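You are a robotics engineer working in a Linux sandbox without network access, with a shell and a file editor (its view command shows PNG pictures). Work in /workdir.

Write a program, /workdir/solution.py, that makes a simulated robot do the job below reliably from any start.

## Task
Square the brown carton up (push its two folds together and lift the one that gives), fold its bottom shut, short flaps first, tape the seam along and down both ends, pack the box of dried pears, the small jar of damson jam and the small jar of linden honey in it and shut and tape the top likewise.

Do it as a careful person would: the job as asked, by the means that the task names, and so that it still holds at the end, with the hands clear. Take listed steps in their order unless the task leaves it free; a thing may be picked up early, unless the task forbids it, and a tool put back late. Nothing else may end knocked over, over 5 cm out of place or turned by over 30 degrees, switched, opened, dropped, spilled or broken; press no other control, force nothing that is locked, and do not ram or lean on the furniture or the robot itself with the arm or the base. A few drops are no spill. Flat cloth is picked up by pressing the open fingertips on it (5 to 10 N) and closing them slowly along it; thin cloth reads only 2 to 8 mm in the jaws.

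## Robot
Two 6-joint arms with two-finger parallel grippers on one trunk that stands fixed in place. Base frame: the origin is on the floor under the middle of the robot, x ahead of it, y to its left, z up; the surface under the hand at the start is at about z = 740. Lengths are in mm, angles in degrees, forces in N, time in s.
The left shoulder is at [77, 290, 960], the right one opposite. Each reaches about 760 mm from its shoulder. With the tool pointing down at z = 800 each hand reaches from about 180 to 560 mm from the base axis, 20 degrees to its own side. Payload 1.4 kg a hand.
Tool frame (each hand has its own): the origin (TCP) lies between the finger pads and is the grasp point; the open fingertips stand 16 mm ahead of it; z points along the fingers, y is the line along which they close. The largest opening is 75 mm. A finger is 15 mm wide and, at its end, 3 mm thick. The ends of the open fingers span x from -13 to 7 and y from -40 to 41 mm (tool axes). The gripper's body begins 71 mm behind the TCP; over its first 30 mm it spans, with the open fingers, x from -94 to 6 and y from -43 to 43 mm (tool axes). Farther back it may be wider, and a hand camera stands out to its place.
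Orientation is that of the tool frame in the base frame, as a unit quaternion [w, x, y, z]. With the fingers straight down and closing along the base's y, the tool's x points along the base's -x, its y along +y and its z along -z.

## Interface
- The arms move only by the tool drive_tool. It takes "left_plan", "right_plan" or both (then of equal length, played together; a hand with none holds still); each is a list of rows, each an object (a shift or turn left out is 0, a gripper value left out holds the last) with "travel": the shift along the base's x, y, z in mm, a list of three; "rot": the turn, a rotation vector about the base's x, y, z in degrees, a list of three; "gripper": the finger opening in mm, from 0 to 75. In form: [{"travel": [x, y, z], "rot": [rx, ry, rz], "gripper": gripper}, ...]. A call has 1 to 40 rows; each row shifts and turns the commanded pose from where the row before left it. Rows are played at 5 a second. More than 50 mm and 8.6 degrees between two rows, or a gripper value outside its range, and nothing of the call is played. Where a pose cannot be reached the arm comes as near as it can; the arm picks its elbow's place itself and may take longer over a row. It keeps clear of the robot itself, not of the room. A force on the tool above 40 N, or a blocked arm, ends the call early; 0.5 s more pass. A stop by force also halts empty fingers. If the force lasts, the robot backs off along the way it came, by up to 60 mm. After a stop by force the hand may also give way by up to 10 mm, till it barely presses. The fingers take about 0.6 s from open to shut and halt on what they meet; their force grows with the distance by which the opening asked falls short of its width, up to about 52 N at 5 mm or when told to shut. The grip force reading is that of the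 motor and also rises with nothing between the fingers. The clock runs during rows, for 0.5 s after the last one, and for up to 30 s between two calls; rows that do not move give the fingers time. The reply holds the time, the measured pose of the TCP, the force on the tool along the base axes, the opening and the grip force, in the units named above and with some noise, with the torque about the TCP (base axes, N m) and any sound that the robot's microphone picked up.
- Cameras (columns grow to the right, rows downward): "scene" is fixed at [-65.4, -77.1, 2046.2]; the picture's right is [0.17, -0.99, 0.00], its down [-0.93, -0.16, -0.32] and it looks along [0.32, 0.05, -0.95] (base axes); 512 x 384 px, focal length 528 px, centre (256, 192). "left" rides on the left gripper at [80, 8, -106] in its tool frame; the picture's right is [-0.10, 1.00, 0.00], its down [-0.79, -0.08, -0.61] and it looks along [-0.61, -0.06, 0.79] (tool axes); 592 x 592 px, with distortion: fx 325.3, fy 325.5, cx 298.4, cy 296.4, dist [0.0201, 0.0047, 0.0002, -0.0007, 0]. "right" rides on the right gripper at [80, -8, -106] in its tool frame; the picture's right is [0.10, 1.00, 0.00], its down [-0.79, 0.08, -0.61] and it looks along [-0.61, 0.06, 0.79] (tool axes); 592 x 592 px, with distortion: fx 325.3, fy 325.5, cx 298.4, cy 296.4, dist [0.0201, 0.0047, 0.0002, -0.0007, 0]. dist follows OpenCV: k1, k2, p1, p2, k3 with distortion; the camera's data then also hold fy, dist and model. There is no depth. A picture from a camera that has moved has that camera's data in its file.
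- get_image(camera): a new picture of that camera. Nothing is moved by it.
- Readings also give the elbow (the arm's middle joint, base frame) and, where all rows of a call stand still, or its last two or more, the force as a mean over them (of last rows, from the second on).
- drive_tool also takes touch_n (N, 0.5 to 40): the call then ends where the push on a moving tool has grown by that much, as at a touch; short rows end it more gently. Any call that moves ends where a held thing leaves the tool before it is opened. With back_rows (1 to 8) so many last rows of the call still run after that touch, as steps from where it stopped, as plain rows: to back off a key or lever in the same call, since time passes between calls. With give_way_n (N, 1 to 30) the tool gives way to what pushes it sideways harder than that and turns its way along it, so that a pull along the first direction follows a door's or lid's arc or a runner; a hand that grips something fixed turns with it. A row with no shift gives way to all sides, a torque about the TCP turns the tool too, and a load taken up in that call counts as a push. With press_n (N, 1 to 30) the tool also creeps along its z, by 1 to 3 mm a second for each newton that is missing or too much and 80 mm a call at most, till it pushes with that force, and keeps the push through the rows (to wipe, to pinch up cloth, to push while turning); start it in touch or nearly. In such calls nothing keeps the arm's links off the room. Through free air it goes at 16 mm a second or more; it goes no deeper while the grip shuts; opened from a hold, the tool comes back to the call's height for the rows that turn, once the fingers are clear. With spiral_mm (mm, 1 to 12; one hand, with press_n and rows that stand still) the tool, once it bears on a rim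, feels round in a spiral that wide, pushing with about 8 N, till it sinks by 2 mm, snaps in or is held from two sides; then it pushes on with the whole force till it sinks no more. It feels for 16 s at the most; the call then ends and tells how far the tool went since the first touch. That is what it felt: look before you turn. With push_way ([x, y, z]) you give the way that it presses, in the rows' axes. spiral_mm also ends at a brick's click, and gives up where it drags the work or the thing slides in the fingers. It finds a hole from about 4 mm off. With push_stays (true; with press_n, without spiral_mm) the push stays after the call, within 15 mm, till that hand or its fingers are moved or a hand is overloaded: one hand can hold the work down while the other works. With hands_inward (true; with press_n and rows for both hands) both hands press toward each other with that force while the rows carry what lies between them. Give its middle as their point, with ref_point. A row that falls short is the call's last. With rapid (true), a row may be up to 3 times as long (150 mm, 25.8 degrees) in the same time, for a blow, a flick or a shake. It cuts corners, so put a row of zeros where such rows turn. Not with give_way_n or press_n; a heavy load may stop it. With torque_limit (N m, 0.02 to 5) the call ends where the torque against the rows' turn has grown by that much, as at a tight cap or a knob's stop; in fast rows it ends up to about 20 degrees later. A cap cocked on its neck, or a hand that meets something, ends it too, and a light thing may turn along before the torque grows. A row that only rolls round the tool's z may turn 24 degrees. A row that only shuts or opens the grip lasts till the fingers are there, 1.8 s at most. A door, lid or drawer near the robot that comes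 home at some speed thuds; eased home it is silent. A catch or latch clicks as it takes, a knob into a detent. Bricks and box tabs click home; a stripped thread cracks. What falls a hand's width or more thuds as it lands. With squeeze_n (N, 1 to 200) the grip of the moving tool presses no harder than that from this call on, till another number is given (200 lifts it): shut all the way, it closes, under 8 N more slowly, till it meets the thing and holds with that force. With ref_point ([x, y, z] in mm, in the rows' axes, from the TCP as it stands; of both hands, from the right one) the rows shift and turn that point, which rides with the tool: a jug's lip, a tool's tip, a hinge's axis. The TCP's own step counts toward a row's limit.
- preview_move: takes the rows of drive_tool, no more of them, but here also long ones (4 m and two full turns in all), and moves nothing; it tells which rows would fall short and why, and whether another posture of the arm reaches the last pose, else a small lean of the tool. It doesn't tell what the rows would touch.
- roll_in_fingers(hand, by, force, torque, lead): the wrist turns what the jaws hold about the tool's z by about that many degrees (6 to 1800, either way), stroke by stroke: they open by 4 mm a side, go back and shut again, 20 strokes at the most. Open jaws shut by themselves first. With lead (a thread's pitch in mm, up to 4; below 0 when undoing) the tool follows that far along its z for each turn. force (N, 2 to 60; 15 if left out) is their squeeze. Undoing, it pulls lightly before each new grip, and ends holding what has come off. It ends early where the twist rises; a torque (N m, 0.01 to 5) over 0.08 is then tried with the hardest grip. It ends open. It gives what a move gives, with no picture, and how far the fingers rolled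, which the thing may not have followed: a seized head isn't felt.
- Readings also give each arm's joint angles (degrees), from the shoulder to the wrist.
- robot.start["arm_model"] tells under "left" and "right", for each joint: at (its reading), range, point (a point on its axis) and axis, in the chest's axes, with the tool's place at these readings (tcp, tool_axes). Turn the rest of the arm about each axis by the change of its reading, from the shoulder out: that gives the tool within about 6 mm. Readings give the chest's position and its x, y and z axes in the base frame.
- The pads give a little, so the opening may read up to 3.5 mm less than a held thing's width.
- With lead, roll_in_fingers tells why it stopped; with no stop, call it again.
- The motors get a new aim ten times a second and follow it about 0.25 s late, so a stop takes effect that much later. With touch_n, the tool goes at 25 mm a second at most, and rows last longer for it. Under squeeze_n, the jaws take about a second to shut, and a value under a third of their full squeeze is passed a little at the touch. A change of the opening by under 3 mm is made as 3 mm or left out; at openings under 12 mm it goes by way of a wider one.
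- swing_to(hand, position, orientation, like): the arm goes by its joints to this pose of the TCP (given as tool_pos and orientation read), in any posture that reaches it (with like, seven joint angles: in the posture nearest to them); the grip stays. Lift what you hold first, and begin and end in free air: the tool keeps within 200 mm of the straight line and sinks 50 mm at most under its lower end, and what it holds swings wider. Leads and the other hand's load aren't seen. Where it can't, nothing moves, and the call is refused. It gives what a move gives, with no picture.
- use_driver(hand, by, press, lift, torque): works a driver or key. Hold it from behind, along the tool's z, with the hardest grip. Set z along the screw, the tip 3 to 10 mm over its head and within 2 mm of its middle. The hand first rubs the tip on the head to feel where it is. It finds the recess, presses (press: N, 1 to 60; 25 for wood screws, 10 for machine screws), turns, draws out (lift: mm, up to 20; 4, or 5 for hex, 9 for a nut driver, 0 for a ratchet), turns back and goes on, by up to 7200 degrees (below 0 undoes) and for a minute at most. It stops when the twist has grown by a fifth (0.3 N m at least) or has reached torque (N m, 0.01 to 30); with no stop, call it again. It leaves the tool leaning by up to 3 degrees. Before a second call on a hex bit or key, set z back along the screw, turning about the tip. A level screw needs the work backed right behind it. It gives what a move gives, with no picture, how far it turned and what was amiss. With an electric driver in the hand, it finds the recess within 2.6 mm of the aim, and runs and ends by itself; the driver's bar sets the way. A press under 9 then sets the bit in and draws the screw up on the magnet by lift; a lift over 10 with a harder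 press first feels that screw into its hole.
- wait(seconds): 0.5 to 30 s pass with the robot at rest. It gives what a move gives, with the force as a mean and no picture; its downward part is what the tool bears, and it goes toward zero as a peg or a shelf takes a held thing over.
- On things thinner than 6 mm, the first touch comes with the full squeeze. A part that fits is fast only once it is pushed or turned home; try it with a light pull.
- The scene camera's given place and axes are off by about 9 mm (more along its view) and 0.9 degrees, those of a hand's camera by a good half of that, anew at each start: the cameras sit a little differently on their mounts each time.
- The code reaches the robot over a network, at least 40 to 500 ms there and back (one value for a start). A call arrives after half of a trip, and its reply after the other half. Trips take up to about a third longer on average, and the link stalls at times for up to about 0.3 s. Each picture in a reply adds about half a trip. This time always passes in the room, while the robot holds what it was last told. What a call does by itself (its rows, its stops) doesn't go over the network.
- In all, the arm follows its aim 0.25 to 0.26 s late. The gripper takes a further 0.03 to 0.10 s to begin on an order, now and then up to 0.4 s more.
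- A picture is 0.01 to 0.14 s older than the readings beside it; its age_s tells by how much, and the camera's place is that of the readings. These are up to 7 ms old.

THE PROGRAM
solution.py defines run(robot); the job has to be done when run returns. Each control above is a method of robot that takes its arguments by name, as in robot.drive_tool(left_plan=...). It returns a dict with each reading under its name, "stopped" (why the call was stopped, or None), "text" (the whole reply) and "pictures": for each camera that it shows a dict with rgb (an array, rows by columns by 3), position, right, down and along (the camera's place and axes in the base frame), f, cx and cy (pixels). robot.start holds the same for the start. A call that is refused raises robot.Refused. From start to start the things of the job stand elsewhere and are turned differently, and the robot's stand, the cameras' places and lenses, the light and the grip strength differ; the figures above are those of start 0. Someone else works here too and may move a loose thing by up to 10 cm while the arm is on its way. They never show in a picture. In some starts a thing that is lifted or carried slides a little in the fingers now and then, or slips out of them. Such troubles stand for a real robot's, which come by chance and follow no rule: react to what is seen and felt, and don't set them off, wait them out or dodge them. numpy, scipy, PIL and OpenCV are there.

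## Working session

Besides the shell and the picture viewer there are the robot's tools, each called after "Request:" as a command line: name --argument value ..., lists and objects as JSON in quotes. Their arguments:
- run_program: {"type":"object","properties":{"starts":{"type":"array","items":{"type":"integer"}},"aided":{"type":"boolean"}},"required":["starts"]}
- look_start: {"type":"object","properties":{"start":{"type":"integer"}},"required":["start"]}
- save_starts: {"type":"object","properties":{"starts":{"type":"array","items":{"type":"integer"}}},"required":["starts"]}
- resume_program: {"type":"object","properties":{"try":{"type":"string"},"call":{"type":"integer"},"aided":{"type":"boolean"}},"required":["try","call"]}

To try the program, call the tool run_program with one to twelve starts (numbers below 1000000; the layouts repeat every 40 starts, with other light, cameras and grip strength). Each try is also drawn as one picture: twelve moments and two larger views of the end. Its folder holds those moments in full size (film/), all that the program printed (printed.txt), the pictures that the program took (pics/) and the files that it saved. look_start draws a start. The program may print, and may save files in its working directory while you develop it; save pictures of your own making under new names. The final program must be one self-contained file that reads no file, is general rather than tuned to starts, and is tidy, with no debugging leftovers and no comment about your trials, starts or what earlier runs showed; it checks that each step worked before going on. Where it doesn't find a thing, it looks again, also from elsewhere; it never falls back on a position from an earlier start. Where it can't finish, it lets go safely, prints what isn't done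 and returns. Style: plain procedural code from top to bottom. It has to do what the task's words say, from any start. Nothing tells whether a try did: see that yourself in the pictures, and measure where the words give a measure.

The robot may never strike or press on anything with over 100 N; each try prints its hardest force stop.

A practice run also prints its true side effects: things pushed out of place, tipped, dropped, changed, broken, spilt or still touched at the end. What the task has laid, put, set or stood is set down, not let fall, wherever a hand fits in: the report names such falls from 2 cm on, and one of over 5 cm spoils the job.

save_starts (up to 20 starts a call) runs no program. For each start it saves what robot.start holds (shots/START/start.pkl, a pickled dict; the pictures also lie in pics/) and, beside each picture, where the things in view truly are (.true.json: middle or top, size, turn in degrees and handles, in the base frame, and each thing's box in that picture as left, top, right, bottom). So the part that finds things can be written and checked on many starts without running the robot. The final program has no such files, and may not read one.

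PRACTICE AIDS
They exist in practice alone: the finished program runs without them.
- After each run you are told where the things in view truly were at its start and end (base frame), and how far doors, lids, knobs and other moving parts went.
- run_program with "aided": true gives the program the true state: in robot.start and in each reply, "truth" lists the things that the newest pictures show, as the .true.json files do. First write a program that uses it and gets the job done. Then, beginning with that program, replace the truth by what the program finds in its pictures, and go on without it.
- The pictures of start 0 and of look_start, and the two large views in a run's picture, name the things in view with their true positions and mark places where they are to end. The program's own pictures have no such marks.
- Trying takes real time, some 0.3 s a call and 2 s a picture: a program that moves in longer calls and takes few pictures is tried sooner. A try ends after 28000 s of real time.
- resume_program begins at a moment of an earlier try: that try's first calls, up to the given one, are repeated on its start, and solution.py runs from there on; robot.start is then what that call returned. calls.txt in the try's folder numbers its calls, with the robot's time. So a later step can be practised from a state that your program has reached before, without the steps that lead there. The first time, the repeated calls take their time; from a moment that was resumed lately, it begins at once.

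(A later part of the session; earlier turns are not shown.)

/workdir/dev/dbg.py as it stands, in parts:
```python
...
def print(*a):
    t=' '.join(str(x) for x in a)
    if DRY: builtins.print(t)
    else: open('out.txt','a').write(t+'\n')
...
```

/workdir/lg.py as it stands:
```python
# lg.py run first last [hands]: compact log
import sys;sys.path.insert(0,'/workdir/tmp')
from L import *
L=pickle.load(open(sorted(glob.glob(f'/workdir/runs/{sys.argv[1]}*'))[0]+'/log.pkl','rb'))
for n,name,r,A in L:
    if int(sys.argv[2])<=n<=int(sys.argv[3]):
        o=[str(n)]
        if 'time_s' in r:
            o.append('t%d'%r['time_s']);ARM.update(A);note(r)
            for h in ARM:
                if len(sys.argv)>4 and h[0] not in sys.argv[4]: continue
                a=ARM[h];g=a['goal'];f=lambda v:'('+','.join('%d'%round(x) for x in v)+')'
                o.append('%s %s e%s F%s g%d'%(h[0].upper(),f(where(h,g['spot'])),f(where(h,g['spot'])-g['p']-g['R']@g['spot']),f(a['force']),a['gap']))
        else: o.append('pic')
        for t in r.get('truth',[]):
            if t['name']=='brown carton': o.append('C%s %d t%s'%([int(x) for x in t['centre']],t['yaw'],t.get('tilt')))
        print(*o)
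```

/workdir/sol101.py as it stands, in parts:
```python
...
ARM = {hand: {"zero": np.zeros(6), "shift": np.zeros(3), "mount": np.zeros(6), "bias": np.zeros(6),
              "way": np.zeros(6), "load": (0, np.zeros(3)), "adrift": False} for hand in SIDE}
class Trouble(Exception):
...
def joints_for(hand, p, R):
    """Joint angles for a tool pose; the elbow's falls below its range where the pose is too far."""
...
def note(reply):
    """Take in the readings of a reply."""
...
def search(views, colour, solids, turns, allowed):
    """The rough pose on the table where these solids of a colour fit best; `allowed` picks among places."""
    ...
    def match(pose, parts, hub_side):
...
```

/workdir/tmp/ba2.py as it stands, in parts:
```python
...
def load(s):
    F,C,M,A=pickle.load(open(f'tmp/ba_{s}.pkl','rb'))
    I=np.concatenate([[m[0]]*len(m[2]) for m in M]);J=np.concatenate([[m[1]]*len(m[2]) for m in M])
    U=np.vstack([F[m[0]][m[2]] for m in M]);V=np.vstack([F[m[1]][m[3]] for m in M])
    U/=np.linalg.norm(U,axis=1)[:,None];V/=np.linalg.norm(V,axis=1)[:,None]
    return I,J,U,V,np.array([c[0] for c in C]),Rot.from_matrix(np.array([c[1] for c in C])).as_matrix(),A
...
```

Request:
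run_program --starts '[200,204,211]' --aided true

```text
start 200: the program ran to its end; ended at 489 s after 228 calls; force stops 0; side effects: none; picture: runs/102_start200/film.png
truly, at the start (base frame, mm): brown carton middle [322.0, -118.0, 742.0], turned -3.0 degrees; box of dried pears middle [477.0, 220.0, 770.0], turned 63.0 degrees; brown carton inside top [320.0, -163.0, 813.0], turned -3.0 degrees; small jar of damson jam middle [380.0, 163.0, 776.0], turned 171.0 degrees; small jar of linden honey middle [363.0, 263.0, 776.0], turned 80.0 degrees; brown carton left wall middle [292.0, -117.0, 748.0], turned to 2.0 degrees (shut 90.0, open 0.0); brown carton left bottom flap middle [288.0, -199.0, 748.0], turned to 0.0 degrees (shut 90.0, open 0.0); brown carton front bottom flap middle [318.0, -204.0, 742.0], turned to 0.0 degrees (shut 90.0, open 0.0); brown carton left top flap middle [296.0, -34.0, 748.0], turned to 0.0 degrees (shut 90.0, open 0.0); brown carton front top flap middle [326.0, -32.0, 742.0], turned to 0.0 degrees (shut 90.0, open 0.0); brown carton back wall middle [462.0, -125.0, 751.0], turned to 178.0 degrees (shut 90.0, open 0.0); brown carton back bottom flap middle [458.0, -211.0, 751.0], turned to 0.0 degrees (shut 90.0, open 0.0); brown carton back top flap middle [466.0, -38.0, 751.0], turned to 0.0 degrees (shut 90.0, open 0.0); red tape gun middle [451.0, -459.0, 769.0], turned 10.0 degrees; carton leaflet middle [696.0, -101.0, 873.0], turned -80.0 degrees
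truly, at the end (base frame, mm): brown carton middle [361.0, -112.0, 861.0], turned -50.0 degrees; box of dried pears middle [401.0, 401.0, 770.0], turned 91.0 degrees; brown carton inside top [416.0, -66.0, 906.0], turned -50.0 degrees; small jar of linden honey middle [363.0, 263.0, 776.0], turned 80.0 degrees; brown carton front bottom flap middle [383.0, -94.0, 934.0], turned to 52.8 degrees (shut 90.0, open 0.0); brown carton left bottom flap middle [374.0, -18.0, 909.0], turned to 88.6 degrees (shut 90.0, open 0.0); brown carton back bottom flap middle [453.0, -42.0, 934.0], turned to 52.3 degrees (shut 90.0, open 0.0); brown carton left wall middle [353.0, 10.0, 861.0], turned to 87.4 degrees (shut 90.0, open 0.0); brown carton right bottom flap middle [462.0, -118.0, 909.0], turned to 88.6 degrees (shut 90.0, open 0.0); brown carton back wall middle [475.0, -24.0, 861.0], turned to 92.6 degrees (shut 90.0, open 0.0); brown carton right wall middle [484.0, -146.0, 861.0], turned to 87.4 degrees (shut 90.0, open 0.0); brown carton left top flap middle [353.0, 9.0, 779.0], turned to 1.3 degrees (shut 90.0, open 0.0); brown carton front top flap middle [362.0, -112.0, 775.0], turned to 1.2 degrees (shut 90.0, open 0.0); brown carton back top flap middle [474.0, -25.0, 775.0], turned to 1.2 degrees (shut 90.0, open 0.0); brown carton right top flap middle [484.0, -146.0, 779.0], turned to -0.0 degrees (shut 90.0, open 0.0)
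truly, parts that move: brown carton left wall turns from 90 (shut) to 0 (open) degrees: 2 at the start, 2 to 135 on the way, 87.4 at the end; brown carton left bottom flap turns from 90 (shut) to 0 (open) degrees: 0 at the start, -0.8 to 110.7 on the way, 88.6 at the end; brown carton front bottom flap turns from 90 (shut) to 0 (open) degrees: 0 at the start, -1.5 to 90.3 on the way, 52.8 at the end; brown carton left top flap turns from 90 (shut) to 0 (open) degrees: 0 at the start, 0 to 2.3 on the way, 1.3 at the end; brown carton front top flap turns from 90 (shut) to 0 (open) degrees: 0 at the start, -1.1 to 3.6 on the way, 1.2 at the end; brown carton back wall turns from 90 (shut) to 0 (open) degrees: 178 at the start, 45 to 178 on the way, 92.6 at the end; brown carton back bottom flap turns from 90 (shut) to 0 (open) degrees: 0 at the start, -6.2 to 90.3 on the way, 52.3 at the end; brown carton back top flap turns from 90 (shut) to 0 (open) degrees: 0 at the start, -0.3 to 2.8 on the way, 1.2 at the end

start 204: the program ran to its end; ended at 477 s after 228 calls; force stops 0; side effects: none; picture: runs/102_start204/film.png
truly, at the start (base frame, mm): box of dried pears middle [673.0, 12.0, 770.0], turned -91.0 degrees; brown carton inside top [480.0, -132.0, 813.0], turned -105.0 degrees; small jar of damson jam middle [579.0, 44.0, 776.0], turned 55.0 degrees; small jar of linden honey middle [430.0, 24.0, 776.0], turned -134.0 degrees; brown carton back bottom flap middle [404.0, -256.0, 751.0], turned to 0.0 degrees (shut 90.0, open 0.0); brown carton front bottom flap middle [440.0, -121.0, 742.0], turned to 0.0 degrees (shut 90.0, open 0.0); brown carton back wall middle [487.0, -278.0, 751.0], turned to 178.0 degrees (shut 90.0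, open 0.0); brown carton left bottom flap middle [451.0, -93.0, 748.0], turned to 0.0 degrees (shut 90.0, open 0.0); brown carton left wall middle [531.0, -114.0, 748.0], turned to 2.0 degrees (shut 90.0, open 0.0); brown carton back top flap middle [571.0, -300.0, 751.0], turned to 0.0 degrees (shut 90.0, open 0.0); brown carton front top flap middle [607.0, -165.0, 742.0], turned to 0.0 degrees (shut 90.0, open 0.0); brown carton left top flap middle [611.0, -135.0, 748.0], turned to 0.0 degrees (shut 90.0, open 0.0); folded green t-shirt middle [527.0, 640.0, 771.0], turned -89.0 degrees; folded blue t-shirt middle [530.0, 644.0, 750.0], turned -91.0 degrees
truly, at the end (base frame, mm): brown carton middle [422.0, -27.0, 742.0], turned -89.0 degrees; box of dried pears middle [501.0, 300.0, 770.0], turned -66.0 degrees; small jar of damson jam middle [437.0, 256.0, 776.0], turned 54.0 degrees; small jar of linden honey middle [376.0, 326.0, 776.0], turned -92.0 degrees; brown carton right bottom flap middle [341.0, -129.0, 814.0], turned to -0.0 degrees (shut 90.0, open 0.0); brown carton right wall middle [424.0, -128.0, 814.0], turned to 90.2 degrees (shut 90.0, open 0.0); brown carton left bottom flap middle [339.0, 75.0, 814.0], turned to 0.0 degrees (shut 90.0, open 0.0); brown carton back bottom flap middle [336.0, -27.0, 886.0], turned to -0.9 degrees (shut 90.0, open 0.0); brown carton left wall middle [421.0, 76.0, 814.0], turned to 90.2 degrees (shut 90.0, open 0.0); brown carton right top flap middle [506.0, -127.0, 814.0], turned to -0.0 degrees (shut 90.0, open 0.0); brown carton back wall middle [422.0, -26.0, 885.0], turned to 89.8 degrees (shut 90.0, open 0.0); brown carton left top flap middle [504.0, 76.0, 814.0], turned to 1.3 degrees (shut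 90.0, open 0.0); brown carton back top flap middle [509.0, -25.0, 886.0], turned to -0.7 degrees (shut 90.0, open 0.0); brown carton front bottom flap middle [336.0, -28.0, 742.0], turned to 0.6 degrees (shut 90.0, open 0.0); red tape gun middle [554.0, -564.0, 769.0], turned 3.0 degrees
truly, parts that move: brown carton back bottom flap turns from 90 (shut) to 0 (open) degrees: 0 at the start, -0.9 to 0.9 on the way, -0.9 at the end; brown carton front bottom flap turns from 90 (shut) to 0 (open) degrees: 0 at the start, 0 to 0.6 on the way, 0.6 at the end; brown carton back wall turns from 90 (shut) to 0 (open) degrees: 178 at the start, 45 to 178 on the way, 89.8 at the end; brown carton left bottom flap turns from 90 (shut) to 0 (open) degrees: 0 at the start, 0 to 0 on the way, 0 at the end; brown carton left wall turns from 90 (shut) to 0 (open) degrees: 2 at the start, 2 to 135 on the way, 90.2 at the end; brown carton back top flap turns from 90 (shut) to 0 (open) degrees: 0 at the start, -0.7 to 0 on the way, -0.7 at the end; brown carton front top flap turns from 90 (shut) to 0 (open) degrees: 0 at the start, 0 to 1.2 on the way, 1.2 at the end; brown carton left top flap turns from 90 (shut) to 0 (open) degrees: 0 at the start, 0 to 3.5 on the way, 1.3 at the end

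start 211: the program ran to its end; ended at 749 s after 399 calls; force stops 0; side effects: none; picture: runs/102_start211/film.png
truly, at the start (base frame, mm): brown carton middle [354.0, -98.0, 742.0], turned -139.0 degrees; box of dried pears middle [453.0, 167.0, 770.0], turned 57.0 degrees; brown carton inside top [325.0, -64.0, 813.0], turned -139.0 degrees; small jar of damson jam middle [347.0, 149.0, 776.0], turned -115.0 degrees; small jar of linden honey middle [240.0, 175.0, 776.0], turned -166.0 degrees; brown carton left wall middle [377.0, -78.0, 748.0], turned to 2.0 degrees (shut 90.0, open 0.0); brown carton left bottom flap middle [323.0, -16.0, 748.0], turned to 0.0 degrees (shut 90.0, open 0.0); brown carton front bottom flap middle [298.0, -32.0, 742.0], turned to 0.0 degrees (shut 90.0, open 0.0); brown carton back wall middle [249.0, -189.0, 751.0], turned to 178.0 degrees (shut 90.0, open 0.0); brown carton left top flap middle [431.0, -140.0, 748.0], turned to 0.0 degrees (shut 90.0, open 0.0); brown carton front top flap middle [411.0, -163.0, 742.0], turned to 0.0 degrees (shut 90.0, open 0.0); brown carton back bottom flap middle [192.0, -124.0, 751.0], turned to 0.0 degrees (shut 90.0, open 0.0); brown carton back top flap middle [305.0, -255.0, 751.0], turned to 0.0 degrees (shut 90.0, open 0.0); red tape gun middle [372.0, -410.0, 769.0], turned 23.0 degrees; carton leaflet middle [669.0, -221.0, 873.0], turned -90.0 degrees
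truly, at the end (base frame, mm): brown carton middle [436.0, -95.0, 861.0], turned -9.0 degrees; box of dried pears middle [398.0, 401.0, 770.0], turned 93.0 degrees; brown carton inside top [447.0, -24.0, 906.0], turned -9.0 degrees; small jar of damson jam middle [296.0, 295.0, 776.0], turned -88.0 degrees; small jar of linden honey middle [293.0, 401.0, 776.0], turned -106.0 degrees; red tape gun middle [372.0, -410.0, 769.0], turned 23.0 degrees; brown carton front bottom flap middle [436.0, -95.0, 948.0], turned to 0.6 degrees (shut 90.0, open 0.0); brown carton left bottom flap middle [384.0, -16.0, 911.0], turned to 84.8 degrees (shut 90.0, open 0.0); brown carton front top flap middle [436.0, -95.0, 775.0], turned to 0.5 degrees (shut 90.0, open 0.0); brown carton left wall middle [349.0, -9.0, 861.0], turned to 87.2 degrees (shut 90.0, open 0.0); brown carton back wall middle [464.0, 46.0, 861.0], turned to 92.8 degrees (shut 90.0, open 0.0); brown carton back bottom flap middle [460.0, 18.0, 934.0], turned to 51.3 degrees (shut 90.0, open 0.0); brown carton right bottom flap middle [516.0, -33.0, 909.0], turned to 88.6 degrees (shut 90.0, open 0.0); brown carton left top flap middle [349.0, -9.0, 779.0], turned to 0.0 degrees (shut 90.0, open 0.0); brown carton back top flap middle [464.0, 46.0, 775.0], turned to -0.1 degrees (shut 90.0, open 0.0); carton leaflet middle [671.0, -221.0, 873.0], turned -91.0 degrees
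truly, parts that move: brown carton left wall turns from 90 (shut) to 0 (open) degrees: 2 at the start, 2 to 135 on the way, 87.2 at the end; brown carton left bottom flap turns from 90 (shut) to 0 (open) degrees: 0 at the start, -0.7 to 118 on the way, 84.8 at the end; brown carton front bottom flap turns from 90 (shut) to 0 (open) degrees: 0 at the start, -2.1 to 12.5 on the way, 0.6 at the end; brown carton back wall turns from 90 (shut) to 0 (open) degrees: 178 at the start, 45 to 178 on the way, 92.8 at the end; brown carton left top flap turns from 90 (shut) to 0 (open) degrees: 0 at the start, 0 to 0 on the way, 0 at the end; brown carton front top flap turns from 90 (shut) to 0 (open) degrees: 0 at the start, -4.1 to 3.5 on the way, 0.5 at the end; brown carton back bottom flap turns from 90 (shut) to 0 (open) degrees: 0 at the start, -6.2 to 90.3 on the way, 51.3 at the end; brown carton back top flap turns from 90 (shut) to 0 (open) degrees: 0 at the start, -2.1 to 7.1 on the way, -0.1 at the end
```

```bash
cd /workdir; sed -n '1,22p' runs/102_start204/out.txt | cut -c1-200; echo; cut -c1-210 runs/102_start211/out.txt | head -60; echo; head -8 runs/102_start200/out.txt | cut -c1-200
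```

```text
{'near': 340, 'left': 360, 'right': -800, 'back': 718, 'work': 425} [ 546.8 -562.2    2.4]
MARK m0 call 46 t=88 C[523, -143, 742] y-105 t0
58 pick honey [430.  24.   0.] err [ 0.  -0.2]
82 pick n jam [618.  91.   0.] err [-8.7  2.7]
121 pick pears [565. 144.  98.] err [-0.  -2.6]
MARK m1 call 128 t=253 
   ! 156 the left wrist leant on something, up to 8 N
   ! 157 the left wrist leant on something, up to 9 N
   ! 158 the left wrist leant on something, up to 10 N
162 lying [397 -25 -91  90] 0.98  C[407, -27, 742] y-89 t0 lw90
   ! 170 stopped in row 4 (right hand): the held thing left the tool; the commanded pose is now the measured one
178 stood L e-3,0,-1 F1,0,0 g75 R e-1,3,-3 F-1,0,-3 g40 C[422, -27, 742] y-89 t0 lw90
183 standing [432 -42 -27  28] 0.91 err [ 10.5 -15.3  61.9] 
MARK m2 call 184 t=399 C[422, -27, 742] y-89 t0 lw90
188 standing [353 -55   0  67] 0.91 err [-68.7 -28.9  88.8] 
Trouble in folding the bottom: the right hand finds no way to its work.
188 fold line 1538 shift_carton line 1354 first_fit line 848 L e-2,3,-1 F5,1,1 g75 R e1,0,-2 F-2,-2,-2 g75 C[422, -27, 742] y-89 t0 lw90
198 standing [420 -23   0 163] 0.96 err [-1.8  3.1 88.8] 
Trouble in folding the bottom: the right hand finds no way to its work.
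198 fold line 1538 shift_carton line 1354 first_fit line 848 L e0,1,-1 F-3,-1,-3 g75 R e0,0,1 F0,-1,-3 g75 C[422, -27, 742] y-89 t0 lw90
208 standing [432 -23  21  96] 0.79 err [  9.9   3.7 -70.5] C[422, -27, 742] y-89 t0 lw90
212 standing [420  -2   0  81] 0.85 err [-1.6 24.7 89.3] C[422, -27, 742] y-89 t0 lw90

{'near': 140, 'left': 468, 'right': -780, 'back': 556, 'work': 414} [ 367.3 -410.2   23. ]
MARK m0 call 46 t=71 
56 pick honey [237. 174.   0.] err [-2.3  0. ]
70 pick n jam [345. 149.   0.] err [-3.4 -0.3]
92 pick pears [452. 167.  58.] err [-2.   1.4]
MARK m1 call 101 t=152 
147 lying [454 -22 -91  88] 0.96  C[455, -24, 742] y-91 t0 lw89
159 stood L e-1,-1,0 F1,-2,1 g75 R e2,1,3 F1,0,-2 g40 C[355, -94, 861] y-56 t90 lw82
163 standing [421 -61 -55  82] 0.97 err [ 2.4 -0.2  1. ] 
MARK m2 call 164 t=303 C[355, -94, 861] y-56 t90 lw82
168 standing [421 -61 -55  82] 0.96 err [2.1 0.3 1.2] 
174 pinched 2.7 L e0,2,0 F3,0,2 g75 R e1,1,1 F3,1,0 g3 C[352, -109, 862] y-50 t90 lw85
183 standing [412 -70 -51  85] 0.97 err [ 2.3 -0.   0.9] 
190 pinched 2.4 L e0,1,0 F0,0,1 g75 R e1,0,0 F-1,0,1 g2 C[362, -111, 862] y-47 t90 rb28 lw85
199 standing [416 -62 -45  83] 0.97 err [2.1 0.4 1. ] 
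204 shifted L e0,0,1 F2,-1,3 g75 R e4,3,-1 F4,2,1 g2 C[354, -101, 862] y-55 t89 lb27 rb28 lw83
210 standing [420 -65 -55  83] 0.97 err [ 2.3 -0.8  0.1] 
213 shorts L e-1,3,-3 F0,-1,4 g72 R e4,-2,4 F-2,0,6 g0 C[359, -103, 861] y-55 t90 lb117 rb105 lw87
   ! 218 stopped in row 28 (left hand): the arm was blocked; the commanded pose is now the measured one
Trouble in folding the bottom: a move was stopped (stopped in row 28 (left hand): the arm was blocked; the commanded pose is now the measured one).
219 fold line 1543 fold_flaps line 1513 fold_shorts line 1482 go line 312 L e-1,0,-3 F-1,3,5 g5 R e-1,2,1 F0,1,0 g0 C[356, -106, 862] y-54 t90 Kb45 lb99 rb94 ft2 lw87
233 standing [394  -6 -58  88] 0.97 err [ 0.   0.4 -0.4] 
233 flaps [ 0 18] L e-3,4,-2 F-6,0,-2 g75 R e3,0,1 F-2,-1,-2 g75 C[332, -43, 861] y-58 t90 Kb18 lb78 rb82 lw89
237 standing [394  -7 -57  89] 0.94 err [ 0.5 -1.1  1. ] 
242 shifted L e-1,2,0 F2,-1,1 g75 R e0,3,1 F3,2,1 g2 C[354, -107, 861] y-55 t90 Kb18 lb78 rb82 lw89
248 standing [414 -67 -55  90] 0.96 err [0.7 0.1 0. ] 
255 out L e-3,1,0 F-1,0,1 g0 R e0,1,0 F0,-1,4 g0 C[354, -107, 861] y-55 t90 Kb18 lb78 rb91 lw89
261 pushed 4.4 L e9,12,-4 F3,2,5 g0 R e2,2,0 F-1,-2,5 g0 C[339, -133, 861] y-43 t90 Kb19 lb73 rb92 ft3 lw87
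262 left shut L e-26,40,-67 F0,2,0 g0 R e2,2,0 F0,0,4 g0 C[337, -135, 861] y-42 t90 Kb19 lb73 rb92 ft3 lw87
267 beside L e-26,45,-72 F1,2,2 g0 R e4,7,20 F-1,-1,18 g0 C[339, -133, 861] y-43 t90 Kb15 fb5 lb73 rb84 lw88
Trouble in folding the bottom: a long flap did not fold.
283 fold line 1550 fold_flaps line 1529 shut_right line 1499 push_long line 1467 L e-43,41,-74 F1,0,1 g0 R e25,-10,11 F0,0,19 g0 C[356, -167, 868] y-25 t89 Kb11 fb4 lb74 rb75 lw89
297 standing [ 386 -101  -27   89] 0.97 err [ 2.2  2.2 -0.1] 
297 flaps [ 0 14] L e-3,4,-2 F-4,0,-2 g75 R e0,-4,-1 F-2,-1,-2 g75 C[351, -167, 861] y-27 t90 Kb11 lb74 rb75 lw89
301 standing [ 387 -102  -27   89] 0.94 err [ 2.8  1.3 -0.1] 
305 shifted L e0,2,-1 F2,1,1 g75 R e0,-1,-1 F-2,-3,-2 g2 C[354, -110, 862] y-55 t90 Kb11 lb74 rb75 lw89
311 standing [413 -70 -55  89] 0.95 err [ 1.3 -0.6  0.2] 
313 shorts L e-2,4,-2 F1,0,5 g72 R e5,-5,3 F-1,-2,7 g0 C[356, -106, 861] y-57 t90 Kb14 lb116 rb106 Kt3 lw88
321 rolled L e5,9,0 F2,1,9 g3 R e1,-6,-1 F1,1,0 g0 C[359, -110, 861] y-58 t90 Kb50 lb89 rb96 ft3 lw87
325 beside L e5,11,0 F0,1,9 g3 R e1,0,2 F-2,0,1 g0 C[362, -110, 862] y-57 t90 Kb51 lb85 rb89 lw87
338 pushed 12.0 L e8,15,1 F2,3,7 g3 R e-27,-18,-24 F-3,-3,6 g0 C[374, -109, 864] y-54 t90 Kb42 fb4 lb84 rb87 Kt4 lw88
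345 pushed 7.9 L e10,18,1 F4,0,7 g2 R e-24,-16,-9 F-2,-3,10 g0 C[382, -108, 864] y-52 t90 Kb42 lb83 rb88 Kt6 lw87
346 right shut L e11,20,1 F3,-1,7 g2 R e-18,-13,-3 F0,-3,15 g0 C[387, -106, 862] y-50 t90 Kb42 lb83 rb88 Kt6 ft-3 lw87
351 out L e0,3,-1 F0,0,2 g0 R e-15,-12,-4 F-3,-2,11 g0 C[390, -105, 861] y-47 t90 Kb27 lb79 rb87 lw87
355 pushed 5.7 L e-26,0,-7 F1,0,6 g0 R e9,-9,-4 F1,-1,5 g0 C[410, -107, 861] y-9 t90 Kb80 lb88 rb89 lw87
356 left shut L e-2,-2,2 F1,0,10 g0 R e-26,-20,-30 F1,0,1 g0 C[410, -107, 861] y-9 t90 Kb90 lb90 rb90 lw87
362 standing [433 -65 -71  73] 0.88 err [  2.8 -28.6 -61.7] C[416, -107, 861] y-9 t90 Kb51 lb84 rb88 lw87
362 flaps [42 18] L e-1,2,-3 F-1,1,-2 g75 R e3,-1,3 F1,1,2 g75 C[416, -107, 861] y-9 t90 Kb51 lb84 rb88 lw87
Trouble in folding the bottom: the left hand cannot reach [ 497.   24. 1012.].
365 fold line 1550 fold_flaps line 1522 travel line 881 go line 305 L e-1,1,-1 F2,0,3 g75 R e-46,-25,-41 F2,1,1 g0 C[424, -98, 861] y-7 t90 Kb50 lb84 rb88 lw87
379 standing [432 -44 -75  87] 0.86 err [ -3.6 -17.3 -67.6] C[424, -98, 861] y-7 t90 Kb50 lb84 rb88 lw87
379 flaps [ 36 -10] L e-2,3,-1 F-5,0,-2 g75 R e0,-2,1 F-2,0,-3 g75 C[424, -98, 861] y-7 t90 Kb50 lb84 rb88 lw87
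383 shorts L e-2,9,22 F-4,7,19 g71 R e-4,-4,13 F-5,-9,13 g0 C[427, -93, 861] y-7 t90 Kb90 lb90 rb90 Kt5 ft-3 lw87
389 rolled L e-14,10,-39 F0,0,1 g0 R e-4,-7,-6 F-2,1,-1 g0 C[432, -101, 861] y-9 t90 Kb51 lb84 rb88 lw87
Trouble in folding the bottom: the left long flap was not taken hold of.
389 fold line 1550 fold_flaps line 1513 fold_shorts line 1486 L e-14,10,-39 F0,0,1 g0 R e-4,-7,-6 F-2,1,-1 g0 C[432, -101, 861] y-9 t90 Kb51 lb84 rb88 lw87
FAILED folding the bottom
END call 399 t=749 cpu=39

{'near': 140, 'left': 472, 'right': -784, 'back': 559, 'work': 415} [ 449.9 -458.5   10.8]
MARK m0 call 46 t=82 
56 pick n jam [378. 164.   0.] err [-2.3  0.5]
71 pick pears [475. 222.  64.] err [-5.   3.9]
MARK m1 call 80 t=142 
116 lying [411 -30 -92  90] 0.98  C[413, -31, 742] y-92 t0 lw89
126 stood L e-3,-1,-3 F2,0,0 g75 R e1,1,-2 F1,0,-1 g40 C[346, -94, 861] y-56 t90 lw81
130 standing [413 -61 -55  81] 0.98 err [2.2 1.4 0.8] 
```

```bash
cd /workdir && grep -l "blocked" runs/0[89]?_*/out.txt runs/10?_*/out.txt | xargs grep -h "! .*blocked" | cut -c1-120; cat > tmp/t88.py <<'E'
from L import *
for run in sys.argv[1:]:
  for d in sorted(glob.glob(f'../runs/{run}')):
    t=open(d+'/out.txt').read();m=re.search(r'(\d+) (rolled|stopped in row \d+ \(left hand\): the arm was bl)',t)
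    if not m: continue
    for n,name,r,A in pickle.load(open(d+'/log.pkl','rb')):
        if n==int(m.group(1)):
            ARM.update(A);a=ARM['left'];aim=a['aim'];note(r)
            print(d[8:],'q',a['motors'],'cmd-q',joints_for('left',*aim)-a['motors'],'dp',aim[0]-a['read'][0],'F',a['force'],'T',r['left_wrist_torque'],a['gap'])
            if 'blocked' in r['text']: print(r['text'][:400],a['zero'],a['bias'])
E
cd tmp; python3 t88.py 102_start211 '100_*' | cut -c1-220
```

```text
   ! 424 the right forearm leant on something, up to 68 N | stopped in row 25 (right hand): the arm was blocked; the com
   ! 218 stopped in row 28 (left hand): the arm was blocked; the commanded pose is now the measured one
102_start211 q [ 42.1  12.4 144.7 -50.4  94.3 -48.8] cmd-q [ 1.   3.2  2.2  1.5  1.7 -4.3] dp [-14.4  11.5 -39.6] F [-2.1  3.3  5.4] T [0.4, 1.6, -0.58] 5.4
time_s: 421.4
left_tool_pos: [421.9, 34.6, 919.9]
left_orientation: [0.594, 0.555, 0.579, 0.065]
left_wrist_force: [-2.1, 3.3, 5.4]
left_wrist_torque: [0.4, 1.6, -0.58]
left_opening: 5.4
left_finger_force: 57.5
left_joint angles: [42.1, 12.4, 0.0, 144.7, -50.4, 94.3, -48.8]
left_elbow: [116.8, 249.0, 1218.1]
right_tool_pos: [435.2, -128.1, 922.0]
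right_orientation: [-0.013, 0.15, 0.889, 0.432]
rig [ 0.1 -0.1 -0.2 -0.1  0.5  4.1] [0. 0. 0. 0. 0. 0.]
100_start27 q [ 44.4  12.7 146.3 -54.2  97.7 -47.5] cmd-q [ 0.9  2.2  1.5  3.9  1.8 -2. ] dp [-13.4  12.2 -37.7] F [0.2 1.9 6.5] T [-0.16, 0.59, -0.33] 3.9
100_start28 q [ 42.   13.  146.1 -53.2  92.7 -46.8] cmd-q [ 0.5  1.9  1.8  4.2  0.6 -2.5] dp [-14.9  13.  -38.6] F [0.5 2.6 6.8] T [-0.36, 0.46, -0.28] 3.8
100_start30 q [ 42.9  13.1 144.5 -51.2  94.7 -49.6] cmd-q [ 0.9  2.8  2.   2.2  1.7 -3.3] dp [-13.4  11.3 -38.1] F [-0.1  3.1 10.5] T [0.02, 1.36, -0.22] 5.1
100_start31 q [ 47.2   9.7 148.9 -56.5  99.9 -46.7] cmd-q [ 0.9  2.4  1.6  2.8  1.5 -2.5] dp [-11.3  10.9 -36.4] F [-0.2  2.9  6.9] T [-0.18, 0.8, -0.37] 5.0
100_start32 q [ 45.4  12.2 145.6 -53.2 100.  -45.3] cmd-q [ 0.8  2.1  2.1  2.6  1.3 -3.4] dp [-13.   12.4 -35.2] F [0.7 2.9 8.9] T [-0.05, 1.25, -0.24] 5.0
100_start33 q [ 46.3  11.2 147.5 -56.4 100.2 -47.4] cmd-q [ 0.8  2.   1.6  4.2  1.  -1.6] dp [-13.2  10.8 -38.9] F [1.3 0.8 6.1] T [-0.1, 0.37, -0.09] 3.8
100_start34 q [ 45.2  11.5 147.4 -56.3  97.  -44.8] cmd-q [ 0.6  2.4  1.9  2.7  1.3 -3. ] dp [-12.1  12.5 -38.5] F [1.3 1.6 6.6] T [-0.18, 0.66, -0.18] 4.5
100_start35 q [ 42.2  12.2 146.4 -53.7  93.7 -44.6] cmd-q [ 0.7  2.7  1.7  2.9  0.9 -3. ] dp [-13.4  11.5 -39.8] F [0.  2.5 8.7] T [-0.09, 1.13, -0.22] 4.8
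100_start37 q [ 47.1  11.5 146.8 -57.2 103.  -48.7] cmd-q [ 0.8  2.1  1.4  4.1  1.2 -1.9] dp [-12.    9.9 -36.7] F [0.3 2.4 7.3] T [-0.15, 0.6, -0.38] 4.0
100_start38 q [ 44.   12.5 146.  -52.   98.7 -43.6] cmd-q [ 0.7  2.5  2.1  3.   1.7 -2.4] dp [-15.1  15.7 -40.3] F [-0.4  2.9  6.7] T [-0.33, 0.52, -0.48] 4.0
100_start39 q [ 43.8  14.1 143.7 -50.5  97.2 -49.1] cmd-q [ 0.9  2.   1.9  3.5  1.2 -3. ] dp [-15.3  12.6 -36.8] F [1.3 2.4 8. ] T [-0.08, 1.13, -0.24] 5.1
```

```bash
cd /workdir && python3 lg.py 102_start211 217 230; sed -n 1,100p dev/d.py; sed -n '/^def square_up/,$p' dev/d.py; sed -n '/^def look_lying/,/^def /p' dev/d.py
```

```text
217 t414 L (427,23,963) e(0,0,2) F(0,-1,2) g50 R (439,-114,908) e(2,3,0) F(0,2,1) g0 C[359, -104, 862] -55 t90
218 t421 L (432,28,914) e(-1,1,-2) F(-2,3,5) g5 R (436,-114,909) e(-1,2,1) F(0,0,2) g0 C[356, -106, 862] -54 t90
219 t422 L (431,28,912) e(-1,0,-3) F(-1,3,5) g5 R (436,-114,909) e(-1,2,1) F(0,1,0) g0 C[356, -106, 862] -54 t90
220 t423 L (431,28,912) e(-1,0,-2) F(-2,2,5) g5 R (436,-114,909) e(-1,2,1) F(1,0,0) g0 C[356, -106, 862] -54 t90
221 t424 L (431,28,912) e(0,0,0) F(0,3,5) g5 R (436,-114,909) e(-1,2,1) F(0,0,0) g0 C[356, -106, 862] -54 t90
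222 t425 L (434,27,921) e(3,-1,8) F(-1,2,2) g25 R (436,-114,909) e(-1,2,1) F(0,0,1) g0 C[357, -112, 861] -52 t90
223 t427 L (399,51,926) e(2,-2,0) F(3,-2,-1) g25 R (436,-112,913) e(-1,5,5) F(2,0,2) g0 C[345, -102, 861] -44 t90
224 t431 L (295,340,982) e(-5,0,2) F(3,0,1) g25 R (436,-113,912) e(-1,4,3) F(1,0,1) g0 C[332, -43, 861] -58 t90
225 t433 L (300,340,982) e(0,0,2) F(2,0,2) g25 R (436,-113,912) e(-1,4,3) F(0,0,-1) g0 C[332, -43, 861] -58 t90
226 t433 L (300,340,982) e(0,0,2) F(2,0,1) g25 R (437,-114,911) e(0,-2,-1) F(-1,0,0) g0 C[332, -43, 861] -58 t90
227 t435 L (300,340,982) e(0,0,2) F(2,1,1) g25 R (437,-114,911) e(0,-1,-1) F(0,0,1) g20 C[332, -43, 861] -58 t90
228 t436 L (300,340,982) e(0,0,2) F(2,-1,2) g25 R (436,-149,941) e(3,-1,1) F(1,0,-2) g20 C[332, -43, 861] -58 t90
229 t439 L (300,340,982) e(0,0,2) F(1,-1,1) g25 R (291,-339,980) e(-9,1,0) F(1,1,2) g20 C[332, -43, 861] -58 t90
230 t442 L (418,-21,874) e(-3,5,-3) F(-4,1,-2) g75 R (424,-106,878) e(3,-1,1) F(-2,-1,-2) g75 C[332, -43, 861] -58 t90


# ---------------------------------------------------------------- looking round

SURVEY = [((300, 150, 985), (-15, 85, 0)), ((430, 190, 930), (0, 75, 25)), ((400, 150, 890), (-20, 40, 0)),
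          ((450, 230, 960), (-45, 45, -90)), ((330, 200, 920), (-50, 55, -40)), ((440, 400, 970), (-55, 60, -20)),
          ((400, 300, 900), (-30, 35, 55)), ((330, 370, 990), (0, 83, 0))]
HEAVE = 4 * UP                                       # a light push, in N


def around(best, low, high, step=8):
    """Values between two limits, those nearest to the best one first."""
    return sorted(np.r_[np.arange(best, low - 1, -step), np.arange(best + step, high + 1, step)], key=lambda v: abs(v - best))


def outward(hand, point):
    """The level way from a hand's shoulder to a point."""
    return vec(point[0] - 60, point[1] - 300 * SIDE[hand], 0)


def first_fit(hand, options, need=6):
    """The first of some lists of waypoints that the hand reaches with room to spare, else the best of them."""
    best = None
    for option in options:
        spare = margin(hand, *option)
        if spare > need:
            return option
        if best is None or spare > best[0]:
            best = (spare, option)
    if best is None or best[0] < -3:
        raise Trouble("the %s hand finds no way to its work" % hand)
    return best[1]


def raised(hand, w, height, grip=None):
    """The waypoint with the fingertips at a height at least, and leaned as far as the arm needs for that."""
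    tip, wrist = w["p"] + w["R"] @ TIP, links(hand, joints(hand, w))[0][4]
    return first_fit(hand, ([at(vec(*tip[:2], max(height, tip[2])), turn(np.cross(UP, outward(hand, point)), -lean) @ w["R"], grip)]
                            for point in (tip, wrist) for lean in around(0, -25, 70, 5)))[0]


def over_to(hand, w, height):
    """Waypoints that go up to a height, across, and down to w."""
    up = raised(hand, ARM[hand]["goal"], height)
    return [up] + swing(hand, raised(hand, w, height, w["grip"]), up) + [w]


def crowded(one, other):
    """Whether two hands at these waypoints are close together."""
    return cdist(*(HAND @ w["R"].T + w["p"] for w in (one, other))).min() < 50


def travel(robot, height=TABLE + 220, exact=True, **goals):
    """Bring one or both hands to their goals by way of a height; where they would meet, the left one makes way."""
    paths = {hand: over_to(hand, w, height) for hand, w in goals.items()}
    if len(paths) == 2 and any(crowded(*[path[:i][-1] for path in paths.values()]) for i in range(1, 16)):
        for hand, w in (("left", resting("left")), ("right", goals["right"]), ("left", goals["left"])):
            travel(robot, height, exact, **{hand: w})
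        return
    for hand in goals:
        ARM[hand]["bias"] = np.zeros(6)
        if ARM[hand]["adrift"]:
            anchor(robot, hand)
    go(robot, **paths, speed=220, spin=42, exact=exact)


def resting(hand):
    return at(vec(300, 340 * SIDE[hand], TABLE + 240), tool(5 * SIDE[hand], 70))


def rest(robot, *hands):
    travel(robot, exact=False, **{hand: resting(hand) for hand in hands})


def viewing(hand, target, distance, slope, aside=0):
    """A waypoint from which the hand's camera looks down at a target; where the hand must roll, its fingers go outward."""
    heading, sight = bearing(outward(hand, target)) + aside, turn(Y, 24)
    return first_fit(hand, ([at(target, tool(heading, dip, -roll * SIDE[hand]) @ sight, 75, spot=vec(80, 0, -106) + far * sight[2])]
                            for dip in around(slope, 10, 85, 6) for roll in range(0, 106, 15)
                            for far in (distance, distance + 50, distance - 50)))[0]


def look(robot, target, distance, slope, hands=None, aside=0, height=TABLE + 220):
    """Pictures of a target from the given hands, or else from those on its side while the other one rests."""
    goals = {} if hands else {hand: resting(hand) for hand in ARM}
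    hands = hands or [hand for hand, s in SIDE.items() if target[1] * s > -170]
    for hand in hands:
        goals[hand] = viewing(hand, target + 40 * (len(hands) - 1) * SIDE[hand] * Y, distance, slope, aside)
    if len(hands) == 2 and crowded(*goals.values()):
        hands, goals["left"] = ["right"], resting("left")
    travel(robot, height, False, **goals)
    pause(robot, 0.7)
    return [take(robot, hand) for hand in hands]


def look_round(robot, swerve=0):
    """Pictures of the whole table from many postures of both arms."""
    views = []
    rest(robot, *ARM)
    for point, (heading, dip, roll) in SURVEY:
def square_up(robot):
    """Push the flat carton's folds together and lift one, on past square, so that it springs back to square."""
    for _ in range(8):
        pose, corner = look_lying(robot) if "carton" in ROOM else (None, 2)
        if 76 < corner < 100:
            return pose
        if corner < 20:
            pose = ROOM["carton"] = lay_out(robot)
        holder, start = ("left", corner) if corner < 90 else ("right", 180 - corner)
        pose = vec(*spot_of(pose, -10 * SIDE[holder] * X)[:2], pose[2])
        travel(robot, TABLE + (130 if corner < 10 else 200), **fold_hands(pose, start - 2, 0, holder, 28, 12))
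        both(robot, fold_hands(pose, start - 2, 0, holder, 22), fold_hands(pose, start - 2, 0, holder, -3), speed=30)
        if corner < 20:
            both(robot, *[fold_hands(pose, angle, force) for angle, force in
                          ((0, 6), (6, 6), (7, 24), (7, 24), (7, 24), (12, 19), (20, 12), (30, 7), (42, 4))], speed=30)
        if length(where("left") - where("right")) > 332:
            both(robot, fold_hands(pose, 3, 4), fold_hands(pose, 0, 0), fold_hands(pose, 0, 0, away=20, up=5, back=20), speed=40)
        else:
            angles = np.linspace(max(start, 50), 134, 8)
            both(robot, *[fold_hands(pose, angle, 2, holder) for angle in angles], speed=45)
            pause(robot, 5)
            both(robot, *[fold_hands(pose, angle, 0, holder) for angle in np.linspace(134, 78, 5)],
                 fold_hands(pose, 78, 0, holder, 35, 10, 35), speed=45)
    raise Trouble("the carton could not be squared up")


def look_lying(robot):
    """The pose of the lying tube and the angle between its walls."""
    guess = ROOM["carton"]
    for aside in (0, 20, -20):
        seen = find_lying(look(robot, spot_of(guess, 50 * UP), 400, 42, aside=aside), guess, (85, 10))
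        if seen:
            ROOM["carton"] = seen[0]
            return seen
    raise Trouble("the carton was not found again")
def look_lying(robot):
    """The pose of the lying tube and the angle between its walls."""
    guess = ROOM["carton"]
    for aside in (0, 20, -20):
        seen = find_lying(look(robot, spot_of(guess, 50 * UP), 400, 42, aside=aside), guess, (85, 10))
        if seen:
            ROOM["carton"] = seen[0]
            return seen
    raise Trouble("the carton was not found again")
```

```bash
cd /workdir && python3 lg.py 102_start204 163 174 r; cat > tmp/t89.py <<'E'
from L import *
for run in sys.argv[1:]:
  for d in sorted(glob.glob(f'../runs/{run}')):
    t=open(d+'/out.txt').read();m=re.findall(r'(\d+) lying \[ *(\d+).*C\[(\d+)',t);e=re.search(r'(\d+) stood',t)
    if not m or not e: continue
    G=[(r['right_opening'],r['right_finger_force']) for n,name,r,A in pickle.load(open(d+'/log.pkl','rb')) if int(m[-1][0])<n<int(e.group(1)) and 'right_opening' in r and r['right_opening']<50]
    print(d[8:],int(m[-1][1])-int(m[-1][2]),G[0],G[1][0],end=' | ')
E
cd tmp; python3 t89.py '102_*' '100_*' '098_*'; sed -n '/^def room_round/,/^def hand_room/p' ../dev/d.py
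```

```text
163 t353 R (260,-25,890) e(-3,-1,-4) F(-1,0,1) g60 C[407, -27, 742] -89 t0
164 t354 R (262,-22,893) e(-1,1,-1) F(-1,0,-2) g60 C[407, -27, 742] -89 t0
165 t356 R (291,-24,889) e(2,0,3) F(-1,-2,0) g60 C[407, -27, 742] -89 t0
166 t358 R (290,-22,887) e(1,1,2) F(0,-1,2) g60 C[407, -27, 742] -89 t0
167 t359 R (290,-22,887) e(2,2,2) F(0,-1,1) g60 C[407, -27, 742] -89 t0
168 t361 R (289,-22,886) e(1,2,0) F(1,0,2) g60 C[407, -27, 742] -89 t0
169 t365 R (290,-23,885) e(2,1,0) F(0,-3,2) g4 C[407, -27, 742] -89 t0
170 t366 R (313,-25,916) e(-46,91,-103) F(-1,0,-2) g0 C[422, -27, 742] -89 t0
171 t367 R (313,-26,915) e(0,-1,0) F(1,0,0) g0 C[422, -27, 742] -89 t0
172 t370 R (313,-26,916) e(0,-1,0) F(0,0,1) g0 C[422, -27, 742] -89 t0
173 t375 R (359,-116,1017) e(46,-91,101) F(0,1,1) g0 C[422, -27, 742] -89 t0
174 t377 R (357,-114,1007) e(-2,2,-1) F(1,2,2) g0 C[422, -27, 742] -89 t0
102_start200 -2 (8.2, 28.8) 2.7 | 102_start204 -10 (4.7, 31.0) 0.0 | 102_start211 -1 (7.5, 35.2) 2.7 | 100_start27 0 (7.8, 31.1) 2.8 | 100_start28 -3 (7.2, 32.8) 2.7 | 100_start30 -2 (7.8, 27.1) 2.7 | 100_start31 1 (7.5, 33.0) 2.8 | 100_start32 -1 (7.0, 32.4) 2.8 | 100_start33 0 (7.2, 32.6) 2.6 | 100_start34 -3 (6.9, 34.9) 2.7 | 100_start35 -4 (8.2, 26.0) 2.9 | 100_start37 -3 (8.9, 27.1) 2.6 | 100_start38 -1 (7.6, 30.8) 2.7 | 100_start39 -2 (10.9, 25.0) 2.7 | 098_start10 -2 (6.1, 41.3) 2.6 | 098_start13 -3 (7.2, 36.2) 2.4 | 098_start14 -1 (6.8, 34.3) 2.8 | 098_start15 1 (7.0, 30.6) 2.7 | 098_start17 -1 (7.4, 32.6) 2.7 | 098_start18 -2 (6.7, 34.4) 2.6 | 098_start19 -4 (8.4, 31.6) 2.7 | 098_start2 -1 (10.3, 27.0) 2.9 | 098_start20 -2 (8.0, 31.3) 2.8 | 098_start21 -6 (7.3, 33.1) 2.7 | 098_start23 -2 (7.7, 34.3) 2.7 | 098_start3 -1 (7.6, 29.3) 2.6 | def room_round(discs, *but):
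    """The least gap between some discs and the loose things that are known to be on the table."""
    others = np.vstack([footprint(name, ROOM[name]) for name in (*GOODS, "gun") if name not in but and ROOM.get(name) is not None]
                       + [(0, 0, 0)])
    return (np.linalg.norm(discs[:, None, :2] - others[:, :2], axis=2) - discs[:, None, 2] - others[:, 2]).min(initial=np.inf)


def hand_room(hand, w, but=None):
```

```bash
cd /workdir && python3 - <<'E'
import re,glob,collections,numpy as np
D=collections.defaultdict(list)
for f in glob.glob('runs/100_*/out.txt')+glob.glob('runs/098_*/out.txt')+glob.glob('runs/089_*/out.txt'):
    m=0
    for l in open(f):
        k=re.match(r'MARK m(\d+)',l)
        if k: m=int(k.group(1))+1
        k=re.match(r'\d+ (standing|lying) \[ *(\S+) +(\S+) +(\S+) +(\S+)\] (\S+)',l)
        if k: D[m,k.group(1)].append((float(k.group(6)),int(k.group(5))))
for m in sorted(D): a=np.array(D[m]);print(m,len(a),np.sort(a[:,0])[:6],np.sort(a[:,1])[[0,1,-2,-1]])
E
```

```text
(2, 'lying') 43 [0.93 0.94 0.94 0.94 0.95 0.96] [-1. -1. 91. 92.]
(2, 'standing') 34 [0.92 0.93 0.94 0.94 0.94 0.95] [75. 75. 84. 84.]
(3, 'standing') 170 [0.9  0.91 0.91 0.92 0.92 0.92] [74. 75. 89. 89.]
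(4, 'standing') 70 [0.94 0.95 0.95 0.95 0.95 0.96] [86. 86. 89. 89.]
(5, 'standing') 164 [0.92 0.93 0.93 0.93 0.93 0.94] [85. 85. 90. 91.]
(6, 'standing') 63 [0.91 0.92 0.92 0.93 0.93 0.93] [85. 85. 89. 89.]
(7, 'standing') 61 [0.94 0.95 0.95 0.95 0.95 0.96] [90. 90. 90. 90.]
(8, 'standing') 31 [0.82 0.85 0.86 0.87 0.87 0.87] [90. 90. 90. 90.]
(9, 'standing') 70 [0.77 0.77 0.77 0.77 0.8  0.8 ] [90. 90. 90. 90.]
(10, 'standing') 160 [0.82 0.82 0.83 0.83 0.84 0.84] [90. 90. 90. 90.]
(11, 'standing') 52 [0.93 0.93 0.93 0.94 0.94 0.94] [90. 90. 90. 90.]
(12, 'standing') 129 [0.89 0.91 0.92 0.92 0.92 0.92] [90. 90. 90. 90.]
```

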